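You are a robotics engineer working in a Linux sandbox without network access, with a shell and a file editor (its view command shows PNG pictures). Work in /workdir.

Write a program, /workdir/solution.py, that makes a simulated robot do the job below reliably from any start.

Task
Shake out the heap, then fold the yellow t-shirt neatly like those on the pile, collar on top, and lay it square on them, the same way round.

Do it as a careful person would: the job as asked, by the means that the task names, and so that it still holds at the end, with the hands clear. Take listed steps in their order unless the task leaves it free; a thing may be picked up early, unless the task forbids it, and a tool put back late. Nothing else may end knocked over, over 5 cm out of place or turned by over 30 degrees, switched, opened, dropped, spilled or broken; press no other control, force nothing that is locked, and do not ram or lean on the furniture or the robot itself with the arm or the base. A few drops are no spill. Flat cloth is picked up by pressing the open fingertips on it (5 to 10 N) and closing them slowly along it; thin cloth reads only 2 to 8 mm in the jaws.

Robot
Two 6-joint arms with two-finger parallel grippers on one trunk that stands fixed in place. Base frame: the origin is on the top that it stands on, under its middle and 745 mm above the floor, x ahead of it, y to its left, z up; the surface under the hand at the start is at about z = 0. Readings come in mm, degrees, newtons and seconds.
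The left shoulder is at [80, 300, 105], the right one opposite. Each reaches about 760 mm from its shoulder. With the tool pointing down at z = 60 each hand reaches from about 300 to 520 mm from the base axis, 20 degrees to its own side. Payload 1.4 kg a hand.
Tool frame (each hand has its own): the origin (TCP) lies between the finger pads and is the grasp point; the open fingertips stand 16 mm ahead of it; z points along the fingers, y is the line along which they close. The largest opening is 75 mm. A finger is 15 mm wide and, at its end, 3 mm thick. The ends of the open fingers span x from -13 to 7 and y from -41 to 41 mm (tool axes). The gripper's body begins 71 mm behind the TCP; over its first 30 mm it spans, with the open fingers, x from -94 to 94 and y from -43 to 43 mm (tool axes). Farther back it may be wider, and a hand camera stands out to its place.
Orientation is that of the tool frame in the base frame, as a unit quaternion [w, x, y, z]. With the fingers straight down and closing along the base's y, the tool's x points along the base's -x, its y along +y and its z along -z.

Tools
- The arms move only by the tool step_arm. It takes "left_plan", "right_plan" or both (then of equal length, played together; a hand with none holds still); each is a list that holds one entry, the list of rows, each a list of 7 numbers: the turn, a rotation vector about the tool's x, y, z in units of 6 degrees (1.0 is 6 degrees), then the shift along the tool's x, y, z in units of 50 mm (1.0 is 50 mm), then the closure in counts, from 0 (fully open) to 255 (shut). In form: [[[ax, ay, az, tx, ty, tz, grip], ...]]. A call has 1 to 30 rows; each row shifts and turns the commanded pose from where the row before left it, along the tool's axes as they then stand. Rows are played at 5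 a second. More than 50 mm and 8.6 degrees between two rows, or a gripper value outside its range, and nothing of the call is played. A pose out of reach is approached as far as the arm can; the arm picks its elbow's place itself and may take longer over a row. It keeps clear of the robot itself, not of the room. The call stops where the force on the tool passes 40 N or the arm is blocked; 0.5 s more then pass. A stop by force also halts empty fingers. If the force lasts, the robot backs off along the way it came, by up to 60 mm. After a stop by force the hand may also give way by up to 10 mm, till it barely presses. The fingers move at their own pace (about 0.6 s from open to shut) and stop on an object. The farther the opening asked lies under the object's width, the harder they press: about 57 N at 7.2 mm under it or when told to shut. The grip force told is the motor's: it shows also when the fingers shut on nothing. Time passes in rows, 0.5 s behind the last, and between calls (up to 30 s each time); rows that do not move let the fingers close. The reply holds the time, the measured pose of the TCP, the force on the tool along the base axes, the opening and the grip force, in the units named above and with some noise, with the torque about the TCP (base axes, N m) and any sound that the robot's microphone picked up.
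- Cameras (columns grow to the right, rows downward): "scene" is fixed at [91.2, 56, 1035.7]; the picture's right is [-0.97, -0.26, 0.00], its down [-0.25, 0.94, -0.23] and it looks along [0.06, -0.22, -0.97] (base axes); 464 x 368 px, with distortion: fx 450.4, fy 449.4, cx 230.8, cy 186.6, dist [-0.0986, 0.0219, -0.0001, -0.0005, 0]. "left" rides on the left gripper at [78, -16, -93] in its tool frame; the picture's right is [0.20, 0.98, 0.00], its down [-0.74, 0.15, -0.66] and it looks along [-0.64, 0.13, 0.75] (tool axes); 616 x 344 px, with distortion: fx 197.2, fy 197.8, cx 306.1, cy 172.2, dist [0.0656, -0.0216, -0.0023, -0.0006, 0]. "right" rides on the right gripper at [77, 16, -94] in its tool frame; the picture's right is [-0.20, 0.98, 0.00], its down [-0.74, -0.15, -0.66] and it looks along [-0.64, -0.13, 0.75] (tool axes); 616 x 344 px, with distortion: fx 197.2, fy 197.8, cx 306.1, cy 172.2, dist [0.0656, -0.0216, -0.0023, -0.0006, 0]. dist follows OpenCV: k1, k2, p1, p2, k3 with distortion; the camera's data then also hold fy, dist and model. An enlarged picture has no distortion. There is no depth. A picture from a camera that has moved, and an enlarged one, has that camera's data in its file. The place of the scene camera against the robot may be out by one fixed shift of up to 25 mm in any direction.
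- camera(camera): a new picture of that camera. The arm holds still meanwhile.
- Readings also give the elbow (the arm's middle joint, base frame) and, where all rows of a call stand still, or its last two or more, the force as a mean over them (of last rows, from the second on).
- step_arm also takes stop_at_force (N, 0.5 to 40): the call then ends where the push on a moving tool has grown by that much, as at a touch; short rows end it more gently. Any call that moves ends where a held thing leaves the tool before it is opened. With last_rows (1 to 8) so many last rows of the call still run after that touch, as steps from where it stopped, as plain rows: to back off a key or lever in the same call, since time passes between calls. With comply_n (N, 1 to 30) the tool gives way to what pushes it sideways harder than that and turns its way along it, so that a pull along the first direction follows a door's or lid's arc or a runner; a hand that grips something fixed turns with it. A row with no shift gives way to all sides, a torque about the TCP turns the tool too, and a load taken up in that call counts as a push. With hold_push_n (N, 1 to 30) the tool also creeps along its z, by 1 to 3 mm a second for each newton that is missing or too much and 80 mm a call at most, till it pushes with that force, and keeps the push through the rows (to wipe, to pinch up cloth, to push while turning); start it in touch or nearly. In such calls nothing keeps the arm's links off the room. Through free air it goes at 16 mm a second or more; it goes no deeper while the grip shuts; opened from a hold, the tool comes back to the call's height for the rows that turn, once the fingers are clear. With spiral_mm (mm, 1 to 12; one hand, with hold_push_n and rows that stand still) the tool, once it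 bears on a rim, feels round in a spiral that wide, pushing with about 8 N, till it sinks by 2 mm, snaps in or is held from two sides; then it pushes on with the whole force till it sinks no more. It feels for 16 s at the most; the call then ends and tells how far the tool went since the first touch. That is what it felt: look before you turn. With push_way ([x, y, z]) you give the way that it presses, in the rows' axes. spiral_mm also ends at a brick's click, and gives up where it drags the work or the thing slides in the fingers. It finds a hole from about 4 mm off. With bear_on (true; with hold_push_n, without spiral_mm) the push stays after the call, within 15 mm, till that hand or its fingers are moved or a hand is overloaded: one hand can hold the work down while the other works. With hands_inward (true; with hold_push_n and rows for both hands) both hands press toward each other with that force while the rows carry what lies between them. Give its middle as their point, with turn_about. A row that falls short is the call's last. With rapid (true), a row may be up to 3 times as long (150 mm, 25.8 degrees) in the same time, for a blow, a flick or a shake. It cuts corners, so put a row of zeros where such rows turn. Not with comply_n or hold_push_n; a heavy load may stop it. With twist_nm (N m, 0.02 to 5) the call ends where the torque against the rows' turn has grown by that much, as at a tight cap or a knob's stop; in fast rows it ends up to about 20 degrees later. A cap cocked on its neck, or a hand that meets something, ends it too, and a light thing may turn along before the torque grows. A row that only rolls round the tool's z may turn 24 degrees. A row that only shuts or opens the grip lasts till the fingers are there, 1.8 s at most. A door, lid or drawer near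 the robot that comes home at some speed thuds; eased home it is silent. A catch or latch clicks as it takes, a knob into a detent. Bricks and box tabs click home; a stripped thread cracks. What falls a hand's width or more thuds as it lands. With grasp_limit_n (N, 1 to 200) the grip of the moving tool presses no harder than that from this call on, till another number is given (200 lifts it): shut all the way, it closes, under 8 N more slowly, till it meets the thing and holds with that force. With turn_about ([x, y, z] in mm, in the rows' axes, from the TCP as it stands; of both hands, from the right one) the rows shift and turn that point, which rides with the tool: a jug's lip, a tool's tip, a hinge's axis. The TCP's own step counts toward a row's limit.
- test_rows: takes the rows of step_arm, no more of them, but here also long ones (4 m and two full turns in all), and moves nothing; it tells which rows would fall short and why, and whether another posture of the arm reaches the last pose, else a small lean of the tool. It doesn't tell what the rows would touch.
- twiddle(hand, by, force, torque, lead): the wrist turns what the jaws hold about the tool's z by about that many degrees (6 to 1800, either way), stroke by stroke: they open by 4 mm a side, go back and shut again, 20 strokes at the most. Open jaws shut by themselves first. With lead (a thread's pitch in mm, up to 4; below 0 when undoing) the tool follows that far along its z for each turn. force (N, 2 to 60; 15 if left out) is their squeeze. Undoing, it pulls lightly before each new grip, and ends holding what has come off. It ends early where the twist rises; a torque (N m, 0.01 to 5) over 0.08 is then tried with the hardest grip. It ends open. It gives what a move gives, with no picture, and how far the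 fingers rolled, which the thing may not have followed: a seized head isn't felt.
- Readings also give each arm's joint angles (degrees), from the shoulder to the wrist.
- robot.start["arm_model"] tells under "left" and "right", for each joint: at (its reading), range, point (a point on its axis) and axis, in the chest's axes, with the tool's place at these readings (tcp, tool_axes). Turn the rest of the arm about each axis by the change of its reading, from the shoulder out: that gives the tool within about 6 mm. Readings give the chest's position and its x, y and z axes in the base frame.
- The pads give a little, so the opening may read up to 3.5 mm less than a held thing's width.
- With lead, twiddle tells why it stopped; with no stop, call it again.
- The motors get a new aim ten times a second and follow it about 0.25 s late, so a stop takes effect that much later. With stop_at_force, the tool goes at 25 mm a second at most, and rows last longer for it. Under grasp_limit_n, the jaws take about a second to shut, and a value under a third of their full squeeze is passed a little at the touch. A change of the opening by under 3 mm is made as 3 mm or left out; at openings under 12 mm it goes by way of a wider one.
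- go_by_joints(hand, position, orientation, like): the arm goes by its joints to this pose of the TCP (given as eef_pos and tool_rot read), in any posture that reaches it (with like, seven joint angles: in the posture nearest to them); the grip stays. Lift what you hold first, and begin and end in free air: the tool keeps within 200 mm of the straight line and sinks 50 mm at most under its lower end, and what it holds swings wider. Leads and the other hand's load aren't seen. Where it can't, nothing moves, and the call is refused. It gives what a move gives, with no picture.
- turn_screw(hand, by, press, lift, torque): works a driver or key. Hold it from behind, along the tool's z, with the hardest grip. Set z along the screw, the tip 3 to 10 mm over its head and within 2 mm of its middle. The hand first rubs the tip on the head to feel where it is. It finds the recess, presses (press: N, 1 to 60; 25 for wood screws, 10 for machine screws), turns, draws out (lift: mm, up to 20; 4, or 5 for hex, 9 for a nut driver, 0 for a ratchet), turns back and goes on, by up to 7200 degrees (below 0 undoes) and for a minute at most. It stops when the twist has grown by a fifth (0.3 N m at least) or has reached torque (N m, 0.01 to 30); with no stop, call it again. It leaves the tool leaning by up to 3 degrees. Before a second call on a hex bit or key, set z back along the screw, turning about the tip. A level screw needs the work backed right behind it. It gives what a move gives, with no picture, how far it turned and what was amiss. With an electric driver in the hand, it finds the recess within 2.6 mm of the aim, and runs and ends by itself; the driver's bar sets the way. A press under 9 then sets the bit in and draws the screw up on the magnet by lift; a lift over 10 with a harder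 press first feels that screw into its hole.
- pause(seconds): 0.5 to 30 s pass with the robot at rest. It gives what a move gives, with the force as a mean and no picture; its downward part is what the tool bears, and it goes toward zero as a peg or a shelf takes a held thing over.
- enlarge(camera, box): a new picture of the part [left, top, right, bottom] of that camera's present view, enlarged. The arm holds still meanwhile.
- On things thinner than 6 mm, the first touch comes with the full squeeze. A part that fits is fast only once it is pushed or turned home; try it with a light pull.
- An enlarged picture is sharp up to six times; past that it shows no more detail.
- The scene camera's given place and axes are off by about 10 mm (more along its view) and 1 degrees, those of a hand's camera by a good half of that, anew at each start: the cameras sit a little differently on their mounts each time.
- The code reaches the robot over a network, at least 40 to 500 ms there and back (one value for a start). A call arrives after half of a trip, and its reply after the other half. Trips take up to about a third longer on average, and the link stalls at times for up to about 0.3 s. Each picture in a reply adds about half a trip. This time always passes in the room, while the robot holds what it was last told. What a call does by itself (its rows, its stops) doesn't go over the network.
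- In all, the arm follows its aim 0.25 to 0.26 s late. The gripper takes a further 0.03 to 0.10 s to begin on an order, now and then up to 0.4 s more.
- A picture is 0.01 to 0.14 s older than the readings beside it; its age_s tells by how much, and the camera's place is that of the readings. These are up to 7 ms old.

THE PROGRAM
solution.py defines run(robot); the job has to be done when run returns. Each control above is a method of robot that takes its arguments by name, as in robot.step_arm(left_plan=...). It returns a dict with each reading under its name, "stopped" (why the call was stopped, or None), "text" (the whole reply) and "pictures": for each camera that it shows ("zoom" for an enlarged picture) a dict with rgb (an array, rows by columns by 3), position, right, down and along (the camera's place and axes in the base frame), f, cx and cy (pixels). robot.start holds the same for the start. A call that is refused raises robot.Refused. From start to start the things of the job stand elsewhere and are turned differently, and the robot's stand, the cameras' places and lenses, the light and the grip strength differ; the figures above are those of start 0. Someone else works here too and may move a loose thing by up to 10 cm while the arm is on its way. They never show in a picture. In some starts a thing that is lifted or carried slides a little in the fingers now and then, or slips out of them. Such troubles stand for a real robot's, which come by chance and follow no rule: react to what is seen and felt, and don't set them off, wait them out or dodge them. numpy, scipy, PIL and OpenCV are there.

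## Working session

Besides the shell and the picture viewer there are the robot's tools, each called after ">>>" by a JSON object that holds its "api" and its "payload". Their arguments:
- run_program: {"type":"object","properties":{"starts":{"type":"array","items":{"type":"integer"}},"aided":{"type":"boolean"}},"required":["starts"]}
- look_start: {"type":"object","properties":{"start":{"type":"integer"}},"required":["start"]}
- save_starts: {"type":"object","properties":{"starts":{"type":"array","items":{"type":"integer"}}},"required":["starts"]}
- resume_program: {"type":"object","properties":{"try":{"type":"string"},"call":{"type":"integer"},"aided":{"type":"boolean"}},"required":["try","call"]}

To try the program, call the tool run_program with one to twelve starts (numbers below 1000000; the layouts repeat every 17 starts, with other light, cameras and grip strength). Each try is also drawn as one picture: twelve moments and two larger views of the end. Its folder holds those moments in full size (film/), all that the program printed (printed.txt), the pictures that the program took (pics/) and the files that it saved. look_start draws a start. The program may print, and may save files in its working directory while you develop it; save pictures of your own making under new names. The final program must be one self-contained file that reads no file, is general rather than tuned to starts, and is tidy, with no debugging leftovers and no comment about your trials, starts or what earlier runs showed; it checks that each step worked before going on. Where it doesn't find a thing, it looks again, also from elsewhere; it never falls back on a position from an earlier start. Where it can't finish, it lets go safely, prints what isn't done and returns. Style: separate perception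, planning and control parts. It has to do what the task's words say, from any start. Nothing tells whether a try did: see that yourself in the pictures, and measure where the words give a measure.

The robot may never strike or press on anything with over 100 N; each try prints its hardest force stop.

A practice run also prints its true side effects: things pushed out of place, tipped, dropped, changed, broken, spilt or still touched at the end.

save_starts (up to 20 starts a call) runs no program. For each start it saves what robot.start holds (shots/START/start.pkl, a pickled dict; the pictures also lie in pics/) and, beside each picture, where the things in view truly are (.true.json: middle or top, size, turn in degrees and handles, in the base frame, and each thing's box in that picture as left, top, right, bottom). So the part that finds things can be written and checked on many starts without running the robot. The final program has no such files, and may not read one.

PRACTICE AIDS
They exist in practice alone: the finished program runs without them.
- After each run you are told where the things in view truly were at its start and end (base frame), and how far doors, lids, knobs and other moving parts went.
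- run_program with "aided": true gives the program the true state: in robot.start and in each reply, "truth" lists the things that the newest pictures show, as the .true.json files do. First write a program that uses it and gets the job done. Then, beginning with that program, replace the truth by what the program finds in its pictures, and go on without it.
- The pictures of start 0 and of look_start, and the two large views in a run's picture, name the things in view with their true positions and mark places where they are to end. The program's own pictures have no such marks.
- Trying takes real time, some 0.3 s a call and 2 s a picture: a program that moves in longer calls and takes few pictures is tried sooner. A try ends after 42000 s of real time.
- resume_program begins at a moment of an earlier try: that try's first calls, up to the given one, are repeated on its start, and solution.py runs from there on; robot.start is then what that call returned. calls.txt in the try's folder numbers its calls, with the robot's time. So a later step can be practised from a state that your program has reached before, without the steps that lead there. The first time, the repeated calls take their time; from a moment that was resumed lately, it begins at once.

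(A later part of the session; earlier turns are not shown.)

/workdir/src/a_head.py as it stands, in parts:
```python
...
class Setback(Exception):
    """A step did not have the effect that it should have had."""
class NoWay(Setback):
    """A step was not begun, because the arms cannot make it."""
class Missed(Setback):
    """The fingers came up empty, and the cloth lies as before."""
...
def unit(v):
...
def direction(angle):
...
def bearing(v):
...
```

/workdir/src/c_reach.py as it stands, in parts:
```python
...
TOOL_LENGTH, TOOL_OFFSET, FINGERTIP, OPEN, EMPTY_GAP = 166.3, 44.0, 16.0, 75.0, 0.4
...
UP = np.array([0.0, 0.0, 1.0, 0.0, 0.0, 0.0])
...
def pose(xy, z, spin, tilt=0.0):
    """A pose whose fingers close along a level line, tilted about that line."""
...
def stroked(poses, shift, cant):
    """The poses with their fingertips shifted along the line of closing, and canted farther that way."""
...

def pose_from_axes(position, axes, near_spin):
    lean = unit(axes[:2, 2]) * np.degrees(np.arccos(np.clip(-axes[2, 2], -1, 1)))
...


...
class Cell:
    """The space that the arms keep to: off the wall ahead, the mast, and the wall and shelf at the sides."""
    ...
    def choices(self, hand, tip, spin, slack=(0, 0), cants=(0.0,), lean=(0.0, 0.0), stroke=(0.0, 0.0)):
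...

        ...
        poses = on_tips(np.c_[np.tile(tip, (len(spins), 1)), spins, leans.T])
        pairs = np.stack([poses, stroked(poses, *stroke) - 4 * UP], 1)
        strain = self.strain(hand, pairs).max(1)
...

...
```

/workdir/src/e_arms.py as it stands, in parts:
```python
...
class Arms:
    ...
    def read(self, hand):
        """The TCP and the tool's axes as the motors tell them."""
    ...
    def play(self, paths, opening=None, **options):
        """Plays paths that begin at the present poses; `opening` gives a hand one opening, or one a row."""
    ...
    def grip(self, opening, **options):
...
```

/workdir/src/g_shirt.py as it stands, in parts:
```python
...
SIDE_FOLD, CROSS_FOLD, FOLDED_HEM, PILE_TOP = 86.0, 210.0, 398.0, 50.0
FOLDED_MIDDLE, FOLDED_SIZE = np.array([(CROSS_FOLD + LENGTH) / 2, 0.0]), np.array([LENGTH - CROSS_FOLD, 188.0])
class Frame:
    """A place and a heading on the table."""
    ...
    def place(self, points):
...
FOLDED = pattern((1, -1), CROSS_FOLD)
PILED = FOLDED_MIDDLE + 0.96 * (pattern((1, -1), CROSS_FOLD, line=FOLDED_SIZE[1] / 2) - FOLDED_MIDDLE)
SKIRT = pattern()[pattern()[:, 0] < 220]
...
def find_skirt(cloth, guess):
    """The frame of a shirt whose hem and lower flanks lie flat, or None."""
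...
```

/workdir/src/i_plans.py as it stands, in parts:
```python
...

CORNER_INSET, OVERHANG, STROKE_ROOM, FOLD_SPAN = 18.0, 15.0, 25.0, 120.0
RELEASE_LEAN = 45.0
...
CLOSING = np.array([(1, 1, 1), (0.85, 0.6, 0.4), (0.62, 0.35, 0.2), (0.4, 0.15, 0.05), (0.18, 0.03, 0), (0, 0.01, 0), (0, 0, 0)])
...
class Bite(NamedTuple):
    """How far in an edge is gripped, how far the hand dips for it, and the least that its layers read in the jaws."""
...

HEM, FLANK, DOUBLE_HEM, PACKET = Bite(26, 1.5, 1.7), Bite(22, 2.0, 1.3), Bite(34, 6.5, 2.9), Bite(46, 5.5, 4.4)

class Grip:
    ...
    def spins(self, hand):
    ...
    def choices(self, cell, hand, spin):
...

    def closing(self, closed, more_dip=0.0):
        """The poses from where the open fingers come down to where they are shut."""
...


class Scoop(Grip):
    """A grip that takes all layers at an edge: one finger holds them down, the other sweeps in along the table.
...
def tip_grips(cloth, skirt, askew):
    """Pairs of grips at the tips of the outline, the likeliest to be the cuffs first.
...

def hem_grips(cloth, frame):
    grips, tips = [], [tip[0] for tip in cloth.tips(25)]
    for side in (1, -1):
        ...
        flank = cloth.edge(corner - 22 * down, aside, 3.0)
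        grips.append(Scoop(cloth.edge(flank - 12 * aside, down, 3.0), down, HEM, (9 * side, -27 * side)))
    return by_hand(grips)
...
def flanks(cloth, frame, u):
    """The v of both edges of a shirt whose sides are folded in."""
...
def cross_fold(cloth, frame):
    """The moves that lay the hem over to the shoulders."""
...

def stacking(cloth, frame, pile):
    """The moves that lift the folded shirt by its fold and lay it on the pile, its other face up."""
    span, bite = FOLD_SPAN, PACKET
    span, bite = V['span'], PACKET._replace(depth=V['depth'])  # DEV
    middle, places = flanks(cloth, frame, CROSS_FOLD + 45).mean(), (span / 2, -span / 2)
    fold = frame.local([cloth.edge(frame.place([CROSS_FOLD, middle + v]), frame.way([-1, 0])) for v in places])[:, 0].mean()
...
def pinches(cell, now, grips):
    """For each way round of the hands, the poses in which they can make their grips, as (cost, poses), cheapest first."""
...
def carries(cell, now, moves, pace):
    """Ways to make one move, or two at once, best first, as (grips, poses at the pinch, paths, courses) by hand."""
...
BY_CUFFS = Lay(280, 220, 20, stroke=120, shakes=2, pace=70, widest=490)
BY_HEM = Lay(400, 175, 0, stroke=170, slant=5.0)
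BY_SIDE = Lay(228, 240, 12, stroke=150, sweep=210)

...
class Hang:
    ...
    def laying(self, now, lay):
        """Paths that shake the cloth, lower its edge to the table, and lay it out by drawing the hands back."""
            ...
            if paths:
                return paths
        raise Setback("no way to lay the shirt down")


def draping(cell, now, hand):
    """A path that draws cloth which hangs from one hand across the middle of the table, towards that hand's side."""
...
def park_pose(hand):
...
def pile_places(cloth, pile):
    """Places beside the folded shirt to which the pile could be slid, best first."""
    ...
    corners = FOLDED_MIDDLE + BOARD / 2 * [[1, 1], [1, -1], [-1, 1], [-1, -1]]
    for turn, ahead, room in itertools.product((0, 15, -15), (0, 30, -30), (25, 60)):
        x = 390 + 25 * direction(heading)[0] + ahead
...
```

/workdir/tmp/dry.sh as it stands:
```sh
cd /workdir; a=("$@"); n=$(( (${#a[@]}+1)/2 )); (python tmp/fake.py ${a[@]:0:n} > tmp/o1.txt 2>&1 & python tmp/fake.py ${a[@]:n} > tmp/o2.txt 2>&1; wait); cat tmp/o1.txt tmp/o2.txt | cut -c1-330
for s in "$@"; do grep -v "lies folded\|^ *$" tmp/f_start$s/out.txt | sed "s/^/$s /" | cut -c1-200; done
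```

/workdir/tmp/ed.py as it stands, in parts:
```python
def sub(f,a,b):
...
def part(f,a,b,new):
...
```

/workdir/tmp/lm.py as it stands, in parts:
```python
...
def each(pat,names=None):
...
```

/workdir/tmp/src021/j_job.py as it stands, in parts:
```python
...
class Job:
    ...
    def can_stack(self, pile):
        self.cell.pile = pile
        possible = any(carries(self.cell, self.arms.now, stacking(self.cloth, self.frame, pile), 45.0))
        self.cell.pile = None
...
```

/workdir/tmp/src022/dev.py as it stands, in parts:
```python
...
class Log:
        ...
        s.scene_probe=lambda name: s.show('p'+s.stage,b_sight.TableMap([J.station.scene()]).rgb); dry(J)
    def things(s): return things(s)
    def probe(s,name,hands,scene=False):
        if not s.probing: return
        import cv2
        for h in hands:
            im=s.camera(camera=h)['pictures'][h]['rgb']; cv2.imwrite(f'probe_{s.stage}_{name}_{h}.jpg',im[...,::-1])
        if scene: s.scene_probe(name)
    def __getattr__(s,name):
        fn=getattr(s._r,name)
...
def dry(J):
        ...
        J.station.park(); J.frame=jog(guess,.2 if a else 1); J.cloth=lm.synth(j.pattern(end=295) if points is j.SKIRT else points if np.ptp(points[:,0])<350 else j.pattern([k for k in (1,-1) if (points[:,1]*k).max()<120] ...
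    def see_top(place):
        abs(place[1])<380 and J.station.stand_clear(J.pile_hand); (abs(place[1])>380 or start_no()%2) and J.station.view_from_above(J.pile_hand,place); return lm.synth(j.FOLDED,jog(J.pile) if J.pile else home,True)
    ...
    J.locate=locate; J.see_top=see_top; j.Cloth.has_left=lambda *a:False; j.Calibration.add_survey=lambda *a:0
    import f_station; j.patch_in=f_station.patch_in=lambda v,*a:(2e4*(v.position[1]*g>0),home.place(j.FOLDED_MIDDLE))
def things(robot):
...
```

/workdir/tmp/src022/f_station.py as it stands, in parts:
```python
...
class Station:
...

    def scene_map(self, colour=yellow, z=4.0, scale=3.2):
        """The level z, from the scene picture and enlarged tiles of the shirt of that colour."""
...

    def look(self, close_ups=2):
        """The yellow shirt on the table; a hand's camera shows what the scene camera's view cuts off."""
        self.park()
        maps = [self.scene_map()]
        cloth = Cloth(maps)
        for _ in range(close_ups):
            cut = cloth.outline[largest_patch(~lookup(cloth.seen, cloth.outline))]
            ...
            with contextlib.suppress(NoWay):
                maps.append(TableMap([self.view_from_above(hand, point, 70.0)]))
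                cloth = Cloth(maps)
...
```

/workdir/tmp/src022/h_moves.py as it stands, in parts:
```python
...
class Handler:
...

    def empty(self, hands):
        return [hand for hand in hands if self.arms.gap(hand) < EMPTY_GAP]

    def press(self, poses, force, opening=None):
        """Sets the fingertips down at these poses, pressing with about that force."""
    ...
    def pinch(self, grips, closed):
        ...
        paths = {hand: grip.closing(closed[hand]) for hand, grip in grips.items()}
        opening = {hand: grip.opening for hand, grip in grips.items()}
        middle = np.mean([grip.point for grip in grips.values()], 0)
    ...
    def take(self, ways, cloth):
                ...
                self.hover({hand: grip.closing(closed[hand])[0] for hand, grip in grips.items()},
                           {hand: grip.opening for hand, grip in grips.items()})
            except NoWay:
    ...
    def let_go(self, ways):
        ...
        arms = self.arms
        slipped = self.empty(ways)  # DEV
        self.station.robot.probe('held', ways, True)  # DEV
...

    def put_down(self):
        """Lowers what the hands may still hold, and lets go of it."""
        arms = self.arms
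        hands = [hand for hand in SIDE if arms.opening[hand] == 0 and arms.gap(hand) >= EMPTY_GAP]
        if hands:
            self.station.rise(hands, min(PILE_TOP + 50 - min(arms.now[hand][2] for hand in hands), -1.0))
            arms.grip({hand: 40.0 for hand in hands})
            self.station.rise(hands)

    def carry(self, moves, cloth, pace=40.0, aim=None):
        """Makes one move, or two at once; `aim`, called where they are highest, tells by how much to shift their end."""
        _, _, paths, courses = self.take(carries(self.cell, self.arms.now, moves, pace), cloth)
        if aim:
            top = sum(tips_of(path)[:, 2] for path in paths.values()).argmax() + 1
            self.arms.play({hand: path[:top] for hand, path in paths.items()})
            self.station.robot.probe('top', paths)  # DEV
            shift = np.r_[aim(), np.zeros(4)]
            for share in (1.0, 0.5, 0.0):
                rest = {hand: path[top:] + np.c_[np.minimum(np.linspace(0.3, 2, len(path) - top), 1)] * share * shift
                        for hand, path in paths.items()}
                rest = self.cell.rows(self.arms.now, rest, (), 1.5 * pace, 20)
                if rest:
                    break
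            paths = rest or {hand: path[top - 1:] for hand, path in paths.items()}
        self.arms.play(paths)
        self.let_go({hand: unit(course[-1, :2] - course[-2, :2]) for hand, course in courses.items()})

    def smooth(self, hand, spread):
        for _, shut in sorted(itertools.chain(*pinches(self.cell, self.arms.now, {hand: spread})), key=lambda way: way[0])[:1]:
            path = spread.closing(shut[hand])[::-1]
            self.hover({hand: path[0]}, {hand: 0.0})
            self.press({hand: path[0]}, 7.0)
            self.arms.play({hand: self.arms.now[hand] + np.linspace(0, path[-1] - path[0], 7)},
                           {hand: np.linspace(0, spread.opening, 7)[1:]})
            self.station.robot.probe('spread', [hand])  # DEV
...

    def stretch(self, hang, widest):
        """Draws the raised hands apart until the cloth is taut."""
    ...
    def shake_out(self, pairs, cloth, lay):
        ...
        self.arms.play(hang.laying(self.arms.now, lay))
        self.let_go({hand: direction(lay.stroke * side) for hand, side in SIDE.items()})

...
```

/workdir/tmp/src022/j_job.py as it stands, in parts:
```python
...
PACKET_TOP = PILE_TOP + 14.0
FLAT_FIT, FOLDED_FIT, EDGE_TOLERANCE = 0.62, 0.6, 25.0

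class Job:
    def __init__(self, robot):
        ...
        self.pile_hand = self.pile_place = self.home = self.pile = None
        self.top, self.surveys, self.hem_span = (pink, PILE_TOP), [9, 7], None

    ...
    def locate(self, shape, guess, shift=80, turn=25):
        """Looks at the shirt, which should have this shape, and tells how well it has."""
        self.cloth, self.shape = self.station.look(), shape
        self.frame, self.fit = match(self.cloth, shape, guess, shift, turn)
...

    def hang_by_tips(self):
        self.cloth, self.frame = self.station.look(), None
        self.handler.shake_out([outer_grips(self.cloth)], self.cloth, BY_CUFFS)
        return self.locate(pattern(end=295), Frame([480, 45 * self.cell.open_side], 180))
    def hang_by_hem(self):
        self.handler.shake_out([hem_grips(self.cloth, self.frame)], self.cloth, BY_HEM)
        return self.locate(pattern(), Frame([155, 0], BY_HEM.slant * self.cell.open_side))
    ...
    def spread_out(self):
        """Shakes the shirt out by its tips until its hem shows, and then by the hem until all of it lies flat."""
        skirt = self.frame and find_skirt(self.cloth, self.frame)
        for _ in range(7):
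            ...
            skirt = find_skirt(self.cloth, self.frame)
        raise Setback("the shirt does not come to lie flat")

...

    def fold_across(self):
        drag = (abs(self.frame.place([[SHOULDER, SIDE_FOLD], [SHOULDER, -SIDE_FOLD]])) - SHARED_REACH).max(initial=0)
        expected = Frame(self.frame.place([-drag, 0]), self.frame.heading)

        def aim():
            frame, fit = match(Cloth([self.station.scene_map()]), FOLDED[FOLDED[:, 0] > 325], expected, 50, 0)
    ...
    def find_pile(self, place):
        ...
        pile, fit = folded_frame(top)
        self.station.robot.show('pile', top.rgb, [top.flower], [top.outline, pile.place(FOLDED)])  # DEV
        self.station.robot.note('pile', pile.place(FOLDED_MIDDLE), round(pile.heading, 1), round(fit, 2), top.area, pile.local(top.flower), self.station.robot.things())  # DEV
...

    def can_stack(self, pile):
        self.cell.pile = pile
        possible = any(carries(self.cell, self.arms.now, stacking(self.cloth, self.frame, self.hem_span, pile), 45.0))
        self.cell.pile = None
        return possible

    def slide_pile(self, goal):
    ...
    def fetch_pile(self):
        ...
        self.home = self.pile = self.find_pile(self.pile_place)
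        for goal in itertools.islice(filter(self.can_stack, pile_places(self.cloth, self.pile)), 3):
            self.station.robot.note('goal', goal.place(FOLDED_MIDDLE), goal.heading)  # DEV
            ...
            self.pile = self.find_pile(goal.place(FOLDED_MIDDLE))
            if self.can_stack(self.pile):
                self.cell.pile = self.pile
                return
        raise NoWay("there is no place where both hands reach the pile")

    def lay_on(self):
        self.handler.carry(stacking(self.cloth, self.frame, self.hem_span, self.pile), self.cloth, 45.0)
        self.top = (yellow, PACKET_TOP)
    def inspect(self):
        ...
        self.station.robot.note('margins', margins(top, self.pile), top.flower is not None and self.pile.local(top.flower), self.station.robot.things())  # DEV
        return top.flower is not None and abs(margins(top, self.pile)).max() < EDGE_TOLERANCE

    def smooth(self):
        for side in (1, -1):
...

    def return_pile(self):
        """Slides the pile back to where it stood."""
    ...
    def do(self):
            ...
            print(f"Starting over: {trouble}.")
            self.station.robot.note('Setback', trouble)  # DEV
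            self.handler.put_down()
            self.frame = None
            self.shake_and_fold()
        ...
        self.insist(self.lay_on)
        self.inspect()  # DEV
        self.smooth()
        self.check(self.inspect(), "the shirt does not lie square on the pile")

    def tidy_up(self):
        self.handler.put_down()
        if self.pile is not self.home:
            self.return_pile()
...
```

```bash
cd /workdir; cat > tmp/x.py <<'E'
from ed import *
sub('i_plans','''            return paths
    raise Setback("no way to lay the shirt down")


def lifts''','''            return paths
    raise NoWay("no way to lay the shirt down")


def lifts''')
part('h_moves','    def empty(self','    def press(self','')
sub('h_moves','slipped = self.empty(ways)  # DEV','slipped = [arms.gap(hand) for hand in ways]  # DEV')
part('h_moves','    def put_down(self','    def stretch(self','''    def put_down(self):
        """Lowers what the hands may still hold, and lets go of it."""
        arms = self.arms
        hands = list(filter(arms.holds, SIDE))
        if not hands:
            return
        with contextlib.suppress(NoWay, Slipped):
            if len(hands) == 1 and arms.now[hands[0]][2] > 150:
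                self.station.park([OTHER[hands[0]]])
                arms.play(draping(self.cell, arms.now, hands[0]))
        with contextlib.suppress(Slipped):
            self.station.rise(hands, min(PILE_TOP + 50 - min(arms.now[hand][2] for hand in hands), -1.0))
        arms.grip({hand: 40.0 for hand in hands})
        self.station.rise(hands)

    def carry(self, moves, cloth, pace=40.0):
        """Makes one move, or two at once; if the cloth slips, it is taken back to where it lay."""
        grips, _, paths, courses = self.take(carries(self.cell, self.arms.now, moves, pace), cloth)
        try:
            if self.station.robot.stage == '5':  # DEV
                top = np.flatnonzero(sum(path[:, 2] for path in paths.values()) > 440)[-2]  # DEV
                self.arms.play({hand: path[:top] for hand, path in paths.items()})  # DEV
                self.station.robot.probe('top', paths)  # DEV
                paths = {hand: path[top - 1:] for hand, path in paths.items()}  # DEV
            self.arms.play(paths)
        except Slipped as trouble:
            with contextlib.suppress(Slipped):
                self.arms.play(self.arms.way_back)
            self.let_go({hand: grip.outward for hand, grip in grips.items()})
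            raise Missed(trouble)
        self.let_go({hand: unit(course[-1, :2] - course[-2, :2]) for hand, course in courses.items()})

''')
part('h_moves','''        self.arms.play(paths)
        if lay.widest''','        self.let_go({hand: direction(lay','''        try:
            self.arms.play(paths)
            if lay.widest:
                self.stretch(hang, lay.widest)
            self.station.robot.note('span', hang.span)  # DEV
            self.arms.play(hang.laying(self.arms.now, lay))
        except Slipped:
            self.put_down()
            raise
''')
sub('h_moves','''            if self.station.robot.stage == '5':  # DEV''','''            if self.station.robot.stage == '5' and V.get('stop'):  # DEV''')
# station
sub('f_station','def look(self, close_ups=2):','def look(self, z=4.0):')
sub('f_station','''        maps = [self.scene_map()]
        cloth = Cloth(maps)
        for _ in range(close_ups):''','''        maps = [self.scene_map(yellow, z)]
        cloth = Cloth(maps)
        for _ in range(2):''')
sub('f_station','maps.append(TableMap([self.view_from_above(hand, point, 70.0)]))','maps.append(TableMap([self.view_from_above(hand, point, 70.0)], z))')
sub('f_station','def scene_map(self, colour=yellow, z=4.0, scale=3.2):','def scene_map(self, colour, z, scale=3.2):')
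# job
sub('j_job','FLAT_FIT, FOLDED_FIT, EDGE_TOLERANCE = 0.62, 0.6, 25.0','FLAT_FIT, FOLDED_FIT, EDGE_TOLERANCE = 0.62, 0.45, 25.0')
sub('j_job','self.top, self.surveys, self.hem_span = (pink, PILE_TOP), [9, 7], None','self.top, self.surveys = (pink, PILE_TOP), [9, 7]')
sub('j_job','self.cloth, self.shape = self.station.look(), shape','self.cloth, self.shape = self.station.look(15.0 if shape is FOLDED else 4.0), shape')
sub('j_job','''    def hang_by_tips(self):
        self.cloth, self.frame = self.station.look(), None
        self.handler.shake_out([outer_grips(self.cloth)], self.cloth, BY_CUFFS)''','''    def hang_by_tips(self, skirt, askew):
        self.cloth, self.frame = self.station.look(), None
        self.station.robot.show('heap', self.cloth.rgb, [grip.point for grip in tip_grips(self.cloth, skirt, askew)[0].values()])  # DEV
        self.handler.shake_out(tip_grips(self.cloth, skirt, askew), self.cloth, BY_CUFFS)''')
part('j_job','        skirt = self.frame and find_skirt','        raise Setback("the shirt does not come to lie flat")','''        askew = False
        for _ in range(9):
            if _ >= V.get('hangs', 9): break  # DEV
            skirt = self.frame and find_skirt(self.cloth, self.frame)
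            try:
                if skirt:
                    self.shape, self.frame = SKIRT, skirt
                    self.survey()
                    self.stage('1', 'hem')  # DEV
                    with contextlib.suppress(NoWay, Missed):
                        if self.insist(self.hang_by_hem) > FLAT_FIT and abs(self.frame.heading) < 12:
                            return self.survey()
                        continue
                self.stage('', 'cuff')  # DEV
                self.insist(self.hang_by_tips, skirt, askew)
                askew = True
            except Slipped:
                self.station.robot.note('Slipped')  # DEV
                self.frame, askew = None, False
''')
part('j_job','    def fold_across','    def see_top','''    def fold_across(self):
        self.handler.carry(cross_fold(self.cloth, self.frame), self.cloth, 45.0)
        self.check(self.locate(FOLDED, self.frame, 40, 10) > FOLDED_FIT, "the hem did not come to lie on the shoulders")

''')
sub('j_job','stacking(self.cloth, self.frame, self.hem_span, pile)','stacking(self.cloth, self.frame, pile)')
sub('j_job','''        self.handler.carry(stacking(self.cloth, self.frame, self.hem_span, self.pile), self.cloth, 45.0)''','''        self.check(self.fit > FOLDED_FIT, "the folded shirt has come apart")
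        self.handler.carry(stacking(self.cloth, self.frame, self.pile), self.cloth, 45.0)''')
part('j_job','    def smooth(self','    def return_pile','')
sub('j_job','''        self.inspect()  # DEV
        self.smooth()
''','')
sub('j_job','''            self.station.robot.note('Setback', trouble)  # DEV
''','''            self.station.robot.note('Setback', trouble)  # DEV
            if V.get('once'): raise  # DEV
''')
sub('j_job','''        if self.pile is not self.home:''','''        if V.get('stay'): return  # DEV
        if self.pile is not self.home:''')
s=open('/workdir/src/j_job.py').read().replace('pile.place(FOLDED)]','pile.place(PILED)]'); open('/workdir/src/j_job.py','w').write(s)
sub('j_job','''        return top.flower is not None and abs''','''        self.station.robot.close_ups(self)  # DEV
        return top.flower is not None and abs''')
sub('dev','''    def things(s): return things(s)
''','''    def things(s): return things(s)
    def close_ups(s,J):
        import cv2,j_job as j
        c=J.pile.place(j.FOLDED_MIDDLE); h=J.pile_hand
        try:
            cv2.imwrite('probe_6_above.jpg',J.station.view_from_above(h,c,125.).rgb[...,::-1]); J.station.stand_clear(h)
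        except j.Setback: pass
''')
E
cd tmp && python x.py; cd ..; cat > solution.py <<'E'
import sys; sys.path.insert(0,'/workdir/src')
import j_job
from dev import *
@guarded
def run(robot):
    k={0:0,8:0,3:0,9:0, 2:1,11:1,4:1,14:1}.get(start_no(),2)
    j_job.V.update(span=(130,100,100)[k],depth=(36,36,55)[k],once=1,stay=1,hangs=4,stop=start_no() in (0,2,5,3,4,6))
    j_job.run(robot)
E
cat > tmp/g1.py <<'E'
from lm import *
from i_plans import *
for name,t,y in each('022_start1',['cuff']):
    c=Cloth([t]); F=find_skirt(c,Frame([480,-45],180)); print(name, F and (F.origin,F.heading), [g.point for g in tip_grips(c,F,True)[0].values()], y['own_corners'][2:])
    if not F: continue
    C=Cell(); C.open_side=-1; now={h:park_pose(h) for h in SIDE}; G=hem_grips(c,F)
    print([(g.point,[len(g.choices(C,h,s)[0]) for s in g.spins(h)]) for h,g in G.items()],[len(f) for f in pinches(C,now,G)], any(lifts(C,now,G,0)))
E
cd tmp; python g1.py; cd ..; bash tmp/dry.sh 0 2 5 8 11 15 3 4 6 7 9 14
```

```text
022_start1 069_cuff (array([497.6, -55.7]), 157.89319464683945) [array([366.2, 273.4]), array([ 177.1, -149.7])] [[357.0, 281.0, 16.0], [226.0, -174.0, 4.0]]
[(array([528.5,  92.8]), [0, 0]), (array([ 413.9, -185.7]), [40, 7])] [0, 0, 0, 0] False
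022_start1 112_cuff (array([497.8, -51.7]), 158.5874445055896) [array([359.5, 276.1]), array([ 176.1, -149.6])] [[357.0, 281.0, 16.0], [226.0, -174.0, 4.0]]
[(array([527.3,  98. ]), [0, 0]), (array([ 415.6, -183.5]), [40, 7])] [0, 0, 0, 0] False
022_start1 135_cuff None [array([228.9, 242.7]), array([ 492.3, -142.3])] [[235.0, 252.0, 7.0], [500.0, -143.0, 1.0]]
022_start1 156_cuff None [array([218.5, 224.1]), array([ 517.9, -125.8])] [[224.0, 226.0, 6.0], [527.0, -127.0, 1.0]]
022_start1 177_cuff None [array([215.6, 228.2]), array([ 513.1, -136.5])] [[220.0, 240.0, 3.0], [520.0, -137.0, 6.0]]
022_start1 198_cuff None [array([227.7, 221.6]), array([ 513.5, -151. ])] [[232.0, 218.0, 5.0], [520.0, -152.0, 6.0]]
022_start1 221_cuff None [array([217.7, 246.6]), array([ 502.7, -137.8])] [[221.0, 255.0, 11.0], [509.0, -138.0, 7.0]]
022_start1 241_cuff None [array([217.3, 225.8]), array([ 519.6, -150. ])] [[226.0, 233.0, 8.0], [525.0, -151.0, 8.0]]
022_start1 262_cuff None [array([223. , 223.4]), array([ 518.9, -160.5])] [[232.0, 228.0, 4.0], [525.0, -161.0, 8.0]]
022_start1 283_cuff None [array([228.6, 223. ]), array([ 526.8, -158.6])] [[238.0, 232.0, 1.0], [532.0, -159.0, 8.0]]
022_start1 303_cuff (array([516.5, -15.9]), -174.20235631571506) [array([204.6, 189.2]), array([ 231.1, -287.3])] [[231.0, 197.0, 2.0], [233.0, -290.0, 23.0]]
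[(array([476.5, 129.9]), [14, 30]), (array([ 501.3, -166.1]), [9, 10])] [40, 40, 40, 40] True
022_start1 338_cuff (array([516.4, -16.1]), -174.21120770198422) [array([204.9, 188.5]), array([ 231.1, -287.3])] [[231.0, 197.0, 2.0], [233.0, -290.0, 23.0]]
[(array([476.3, 129.9]), [14, 30]), (array([ 501.1, -166.1]), [9, 10])] [40, 40, 40, 40] True
0 sim 261.2 cpu 16.1 []
2 sim 238.6 cpu 12.9 []
5 sim 259.8 cpu 15.0 []
8 sim 254.8 cpu 14.5 []
11 sim 274.0 cpu 15.5 []
15 sim 245.8 cpu 16.7 []
3 sim 262.4 cpu 21.7 []
4 sim 265.0 cpu 17.9 []
6 sim 255.0 cpu 20.8 []
7 sim 270.6 cpu 19.9 []
9 sim 264.6 cpu 21.0 []
14 sim 258.0 cpu 20.2 []
```

```bash
cd /workdir; cat > tmp/x.py <<'E'
from ed import *
sub('i_plans','def hem_grips(cloth, frame):\n','def hem_grips(cloth, frame, slack):\n    """Grips at both corners of the hem; `slack` is how far the hands may turn towards and away from the flanks."""\n')
sub('i_plans','HEM, (9 * side, -27 * side)))','HEM, side * np.array(slack)))')
sub('j_job','[hem_grips(self.cloth, self.frame)], self.cloth, BY_HEM)','[hem_grips(self.cloth, self.frame, slack) for slack in ((9, -27), (54, -63))], self.cloth, BY_HEM)')
E
cd tmp; python x.py; sed -i 's/hem_grips(c,F)/hem_grips(c,F,(54,-63))/' g1.py; python g1.py | head -2; cd ..; for s in 0 2 5 3 4 6; do echo $s; grep "# take\|goal" tmp/f_start$s/log.txt | tail -5 | sed 's/array//g; s/  */ /g; s/\.[0-9]*//g; s/ ,/,/g' | cut -c8-230; done
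```

```text
022_start1 069_cuff (array([497.6, -55.7]), 157.89319464683945) [array([366.2, 273.4]), array([ 177.1, -149.7])] [[357.0, 281.0, 16.0], [226.0, -174.0, 4.0]]
[(array([528.5,  92.8]), [12, 14]), (array([ 413.9, -185.7]), [121, 54])] [40, 40, 40, 40] True
0
{'left': ([ 164, -123, 16, -15, 13, 4]), 'right': ([ 438, -227, 16, -6, 36, 3])} {'right': ([456, 8, 28, -15, 42, -11]), 'left': ([179, -4, 24, 2, 5, -47])}
{'left': ([487, 181, 16, -16, 16, -13]), 'right': ([202, 144, 16, -43, -14, 2])} {'left': ([445, -52, 29, 1, 36, 1 ]), 'right': ([183, 24, 25, 46, 5, 55])}
{'left': ([ 202, 87, 15, -115, -4, -37]), 'right': ([179, -61, 16, 91, 12, 12])} {'left': ([527, 47, 32, -70, 14, -41]), 'right': ([ 509, -113, 33, 73, 10, 34])}
[ 365 -269] -184
{'left': ([ 414, 57, 15, -124, -11, -36]), 'right': ([391, -84, 16, 91, 11, 12])} {'left': ([ 463, -202, 78, -39, 3, -65 ]), 'right': ([ 453, -352, 84, 59, 14, 24])}
2
{'left': ([ 160, -131, 16, -4, 4, 7]), 'right': ([ 436, -222, 16, -4, 28, 5])} {'right': ([445, 12, 29, -13, 35, -8]), 'left': ([169, -9, 24, -13, 0, -49])}
{'left': ([471, 189, 16, -31, 13, -17]), 'right': ([186, 134, 16, -31, -21, 3])} {'left': ([441, -46, 28, 31, 33, -0]), 'right': ([173, 15, 24, 31, -1, 55])}
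{'left': ([ 191, 81, 15, -121, -8, -37]), 'right': ([175, -68, 16, 94, 11, 12])} {'left': ([516, 56, 33, -67, 13, -33]), 'right': ([ 506, -103, 33, 76, 8, 35 ])}
[ 365 -257] 176
{'left': ([ 402, 44, 15, -130, -14, -34]), 'right': ([390, -69, 16, 121, 3, 16])} {'left': ([ 453, -197, 78, -39, 3, -65 ]), 'right': ([ 444, -315, 84, 50, 12, 15])}
5
{'left': ([ 168, -145, 16, 32, -14, 0]), 'right': ([ 447, -236, 16, 5, 3, 8])} {'right': ([448, 0, 29, -12, 27, -6]), 'left': ([170, -24, 25, -48, 3, -55])}
{'left': ([473, 179, 16, -12, 2, -8]), 'right': ([184, 124, 16, -30, -14, -0])} {'left': ([445, -53, 29, 14, 23, -12]), 'right': ([172, 6, 27, 23, 4, 39])}
{'left': ([ 185, 69, 15, -103, 3, -37]), 'right': ([174, -83, 16, 103, 7, 22])} {'left': ([515, 49, 32, -76, 10, -42]), 'right': ([ 504, -111, 33, 67, 10, 25])}
[ 365 -269] 176
{'left': ([ 418, 32, 15, -130, -14, -34]), 'right': ([405, -81, 16, 121, 3, 16])} {'left': ([ 440, -209, 78, -41, 0, -65]), 'right': ([ 427, -325, 84, 39, 9, 7])}
3
{'left': ([162, 92, 16, -78, 8, -2]), 'right': ([527, 113, 15, 40, 33, 28])} {'left': ([549, 272, 454, -73, 99, -5]), 'right': ([ 550, -105, 457, -50, 84, -72])}
{'left': ([466, 199, 16, -83, -6, -12]), 'right': ([ 519, -105, 16, 60, 10, 35])} {'right': ([278, -81, 24, 114, 45, 16]), 'left': ([345, 202, 24, -92, 47, -6])}
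{'left': ([395, 194, 16, -38, 14, -27]), 'right': ([252, 188, 15, 51, 32, 20])} {'left': ([ 383, -136, 30, 24, 11, -34]), 'right': ([ 238, -150, 28, -47, 16, 53 ])}
[414 162] -4
{'left': ([247, -15, 15, -2, 35, -13]), 'right': ([388, -22, 16, 150, -9, -8 ])} {'right': ([324, 104, 79, 111, 46, 13]), 'left': ([341, 248, 80, -95, 29, -47])}
4
{'left': ([169, 98, 16, -79, 8, -2]), 'right': ([534, 114, 15, 39, 34, 27])} {'left': ([549, 273, 454, -73, 99, -5]), 'right': ([ 550, -105, 457, -50, 84, -72])}
{'left': ([474, 205, 16, -84, -6, -12]), 'right': ([ 521, -100, 16, 59, 11, 35 ])} {'right': ([280, -71, 24, 113, 45, 15]), 'left': ([353, 210, 24, -93, 47, -7])}
{'left': ([405, 199, 16, -39, 13, -27]), 'right': ([263, 194, 15, 50, 32, 20 ])} {'left': ([ 390, -130, 30, 23, 10, -34]), 'right': ([ 246, -144, 28, -48, 17, 52])}
[414 167] -4
{'left': ([268, -13, 15, 14, 37, -2]), 'right': ([377, -15, 16, -39, 1, -16])} {'right': ([307, 127, 80, -41, 55, -3]), 'left': ([ 324, 238, 80, -104, 22, -50])}
6
{'left': ([176, 101, 16, -84, 8, -11]), 'right': ([538, 137, 15, 33, 36, 24])} {'left': ([549, 272, 454, -73, 99, -5]), 'right': ([ 550, -105, 457, -50, 84, -72])}
{'left': ([459, 210, 16, -91, -8, -11]), 'right': ([517, -93, 16, 61, 10, 35])} {'right': ([275, -74, 24, 115, 45, 17]), 'left': ([336, 211, 24, -91, 47, -5])}
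{'left': ([387, 206, 16, -36, 15, -26]), 'right': ([245, 195, 15, 53, 31, 21])} {'left': ([ 388, -126, 33, 53, 7, -20]), 'right': ([ 243, -144, 28, -45, 14, 53])}
[414 178] 6
{'left': ([259, -28, 15, 17, 37, -0]), 'right': ([369, -26, 16, -37, -3, -11])} {'right': ([336, 122, 80, -37, 55, 0]), 'left': ([332, 232, 82, -91, 16, -44])}
```

```bash
cd /workdir; cat > tmp/x.py <<'E'
from ed import *
sub('c_reach','''def pose_from_axes''','''def obliquity(skew):
    """How much longer a stroke has to be that is turned by that angle."""
    return 1 / np.maximum(abs(np.cos(np.radians(skew))), 0.75)


def pose_from_axes''')
sub('c_reach','stroked(poses, *stroke) - 4 * UP','stroked(poses, stroke[0] * obliquity(spins - spin)[:, None], stroke[1]) - 4 * UP')
part('i_plans','    def closing(self','class Scoop','''    def width(self, closed):
        """How far the fingers open for the pinch that ends in this pose."""
        return min(self.opening * obliquity(closed[3] - bearing(self.outward) - 90), OPEN) if self.sweep else self.opening

    def closing(self, closed, more_dip=0.0):
        """The poses from where the open fingers come down to where they are shut."""
        sense, sweep = self.sense(closed[3]), self.sweep * self.width(closed) / self.opening
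        poses = stroked(np.tile(closed, (len(CLOSING), 1)), sense * sweep * CLOSING[:, 1:2],
                        sense * (self.roll * CLOSING[:, 2:] - more_dip))
        return poses + sweep * np.radians(self.dip + more_dip) * CLOSING[:, :1] * UP


''')
sub('h_moves','''        opening = {hand: grip.opening for hand, grip in grips.items()}''','''        opening = {hand: grip.width(closed[hand]) for hand, grip in grips.items()}''')
sub('h_moves','''{hand: grip.opening for hand, grip in grips.items()})''','''{hand: grip.width(closed[hand]) for hand, grip in grips.items()})''')
sub('i_plans','(0, 30, -30), (25, 60))','(0, 30, -30), (15, 50))')
sub('i_plans','Bite(46, 5.5, 4.4)','Bite(46, 6.5, 4.4)')
E
cd tmp; python x.py; cd ..; grep -n "def end_grips" -A8 tmp/src018/i_plans.py; grep -n "END_DEPTH" tmp/src018/i_plans.py | head -2; grep -h "pinched" runs/018_start*/log.txt | grep "gap [5-9]" | cut -c1-120;  bash tmp/dry.sh 0 2 5 8 11 15 3 4 6 7 9 14; for s in 0 2 5 3 4 6; do grep "# take\|goal" tmp/f_start$s/log.txt | tail -2 | sed 's/array//g; s/  */ /g; s/\.[0-9]*//g; s/ ,/,/g' | cut -c8-230; done
```

```text
118:def end_grips(cloth, frame, end, layers):
119-    """Grips at both corners of the folded shirt's lower end, which is at about u = `end`."""
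120-    grips, outward = [], frame.way([-1, 0])
121-    for side in (1, -1):
122-        flank = frame.local(cloth.edge(frame.place([end + 30, side * SIDE_FOLD]), frame.way([0, side])))[1]
123-        v = side * (np.clip(side * flank, SIDE_FOLD - 12, SIDE_FOLD + 15) - CORNER_INSET)
124-        grips.append(Scoop(cloth.edge(frame.place([end, v]), outward), outward, layers, END_DEPTH, (27 * side, -63 * side)))
125-    return grips
126-
8:CORNER_INSET, END_DEPTH, OVERHANG, STROKE_ROOM = 18.0, 28.0, 13.0, 20.0
124:        grips.append(Scoop(cloth.edge(frame.place([end, v]), outward), outward, layers, END_DEPTH, (27 * side, -63 * side)))
0 sim 261.2 cpu 15.3 []
2 sim 239.8 cpu 11.7 []
5 sim 260.2 cpu 13.8 []
8 sim 253.8 cpu 13.1 []
11 sim 274.2 cpu 14.8 []
15 sim 247.2 cpu 15.4 []
3 sim 267.8 cpu 20.8 []
4 sim 265.4 cpu 16.2 []
6 sim 260.2 cpu 18.3 []
7 sim 257.4 cpu 18.3 []
9 sim 264.4 cpu 19.9 []
14 sim 221.2 cpu 47.3 []
14 Not done: there is no place where both hands reach the pile.
[ 365 -259] -184
{'left': ([ 414, 57, 15, -124, -10, -36]), 'right': ([391, -84, 16, 91, 12, 12])} {'left': ([ 463, -192, 78, -39, 3, -65 ]), 'right': ([ 453, -342, 84, 59, 14, 24])}
[ 365 -247] 176
{'left': ([ 402, 44, 15, -130, -13, -35]), 'right': ([390, -69, 16, 121, 4, 16])} {'left': ([ 453, -187, 78, -39, 3, -65 ]), 'right': ([ 444, -305, 84, 50, 12, 15])}
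[ 365 -259] 176
{'left': ([ 417, 32, 15, -121, -8, -37]), 'right': ([405, -81, 16, 121, 4, 16])} {'left': ([ 440, -199, 78, -41, 0, -65]), 'right': ([ 427, -315, 84, 39, 9, 7])}
[414 152] -4
{'left': ([246, -16, 15, 6, 37, -8]), 'right': ([385, -20, 16, -29, 4, -16])} {'right': ([326, 100, 83, -41, 38, -10]), 'left': ([ 343, 238, 80, -104, 21, -51])}
[414 157] -4
{'left': ([266, -15, 15, 23, 45, 6]), 'right': ([376, -15, 16, -30, 4, -16])} {'right': ([307, 117, 80, -41, 55, -3]), 'left': ([ 324, 228, 80, -104, 22, -50])}
[414 168] 6
{'left': ([259, -27, 15, 17, 38, -1]), 'right': ([368, -25, 16, -37, 2, -17])} {'right': ([340, 111, 83, -28, 33, 2]), 'left': ([ 333, 223, 82, -100, 9, -46])}
```

```bash
cd /workdir; cat > tmp/g2.py <<'E'
from lm import *
from i_plans import *
import sys
rng=np.random.default_rng(1)
for g in (1,-1):
  for span,depth in ((130,36),(110,36),(100,36),(100,55),(110,55)):
    V.update(span=span,depth=depth); o=[]; rng=np.random.default_rng(1)
    for k in range(8):
        F=Frame(np.array([315,10+float(sys.argv[1])] if g>0 else [365,-8])+rng.normal(0,12,2),(-90 if g>0 else -2)+rng.normal(0,4),[210,0]); c=synth(FOLDED,F)
        P=Frame(np.array([150,600] if g>0 else [350,-550]),(0 if g>0 else 180)+rng.uniform(-18,18),FOLDED_MIDDLE)
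        C=Cell(); C.open_side=g; now={h:park_pose(h) for h in SIDE}; r='-'
        for n,G in enumerate(itertools.islice(pile_places(c,P),8)):
            C.pile=G
            if any(carries(C,now,stacking(c,F,G),45.)): r=f'{n}:{C.last_cost:.0f}'; break
        if r=='-':
            m=stacking(c,F,G); r+=str([sum(len(f) for f in pinches(C,now,dict(zip(hs,[x[0] for x in m])))) for hs in itertools.permutations(SIDE)])
        o.append(r)
    print(g,span,depth,o,flush=True)
  if len(sys.argv)>2: break
E
cd tmp; (timeout 550 python g2.py 0 > o1.txt 2>&1 & timeout 550 python g2.py 20 x > o2.txt 2>&1; wait); cat o1.txt o2.txt
```

```text
1 130 36 ['0:10', '0:9', '0:8', '0:9', '0:8', '0:9', '0:8', '0:10']
1 110 36 ['0:11', '0:10', '0:9', '0:9', '0:9', '0:10', '0:9', '0:11']
1 100 36 ['0:13', '0:11', '0:11', '0:9', '0:10', '0:10', '0:9', '0:13']
1 100 55 ['0:9', '0:9', '0:9', '0:9', '0:9', '0:10', '0:9', '0:11']
1 110 55 ['0:9', '0:9', '0:9', '0:8', '0:8', '0:10', '0:9', '0:9']
-1 130 36 ['0:10', '0:10', '0:10', '0:10', '0:11', '0:11', '0:11', '0:10']
-1 110 36 ['0:11', '0:11', '0:11', '0:11', '0:11', '0:12', '0:13', '0:12']
-1 100 36 ['0:12', '0:12', '0:12', '0:12', '0:12', '0:13', '0:14', '0:13']
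-1 100 55 ['0:11', '0:11', '0:12', '0:12', '0:12', '0:13', '0:13', '0:12']
-1 110 55 ['0:9', '0:10', '0:10', '0:11', '0:10', '0:11', '0:12', '0:11']
1 130 36 ['0:10', '0:9', '0:10', '0:11', '0:11', '0:11', '0:9', '0:13']
1 110 36 ['-[59, 5]', '1:13', '0:12', '0:11', '0:11', '0:13', '0:10', '1:11']
1 100 36 ['-[18, 1]', '-[7, 2]', '1:14', '0:10', '0:10', '0:12', '0:10', '-[38, 3]']
1 100 55 ['0:12', '0:12', '0:11', '0:9', '0:9', '0:11', '0:9', '0:14']
1 110 55 ['0:11', '0:10', '0:9', '0:9', '0:9', '0:10', '0:10', '0:26']
```

```bash
cd /workdir; cat > tmp/x.py <<'E'
from ed import *
sub('i_plans','def stacking(cloth, frame, pile):','def stacking(cloth, frame, pile, span):')
sub('i_plans','''    span, bite = FOLD_SPAN, PACKET
    span, bite = V['span'], PACKET._replace(depth=V['depth'])  # DEV
''','''    bite = PACKET
    span, bite = span - 105 + V['span'], PACKET._replace(depth=V['depth'])  # DEV
''')
sub('i_plans','STROKE_ROOM, FOLD_SPAN = 18.0, 15.0, 25.0, 120.0','STROKE_ROOM, FOLD_SPANS = 18.0, 15.0, 25.0, (105.0, 130.0)')
sub('j_job','''    def can_stack(self, pile):
        self.cell.pile = pile
        possible = any(carries(self.cell, self.arms.now, stacking(self.cloth, self.frame, pile), 45.0))
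        self.cell.pile = None
        return possible
''','''    def way_onto(self, pile):
        """Moves by which the hands can lay the shirt on a pile that stands there, or None."""
        self.cell.pile = pile
        options = (stacking(self.cloth, self.frame, pile, span) for span in FOLD_SPANS)
        return next((moves for moves in options if any(carries(self.cell, self.arms.now, moves, 45.0))), None)
''')
sub('j_job','filter(self.can_stack,','filter(self.way_onto,')
sub('j_job','''            if self.can_stack(self.pile):
                self.cell.pile = self.pile
                return
''','''            if self.way_onto(self.pile):
                return
''')
sub('j_job','''        self.handler.carry(stacking(self.cloth, self.frame, self.pile), self.cloth, 45.0)''','''        moves = self.way_onto(self.pile)
        if not moves:
            raise NoWay("the hands cannot take the shirt to the pile")
        self.handler.carry(moves, self.cloth, 45.0)''')
sub('i_plans','BY_SIDE = Lay(228, 240, 12,','BY_SIDE = Lay(228, 240, 8,')
E
cd tmp; python x.py; cd ..; sed -i 's/(130,100,100)/(135,102,102)/' solution.py; bash tmp/dry.sh 0 2 5 8 11 15 3 4 6 7 9 14; rm -rf tmp/src025; cp -r src tmp/src025; cp solution.py tmp/sol025.py
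```

```text
0 sim 261.2 cpu 15.1 []
2 sim 240.0 cpu 11.9 []
5 sim 260.2 cpu 13.7 []
8 sim 254.6 cpu 12.8 []
11 sim 272.6 cpu 21.8 []
15 sim 247.2 cpu 14.4 []
3 sim 267.8 cpu 21.1 []
4 sim 265.4 cpu 16.6 []
6 sim 260.4 cpu 19.4 []
7 sim 257.4 cpu 18.9 []
9 sim 264.6 cpu 19.1 []
14 sim 260.2 cpu 24.1 []
```

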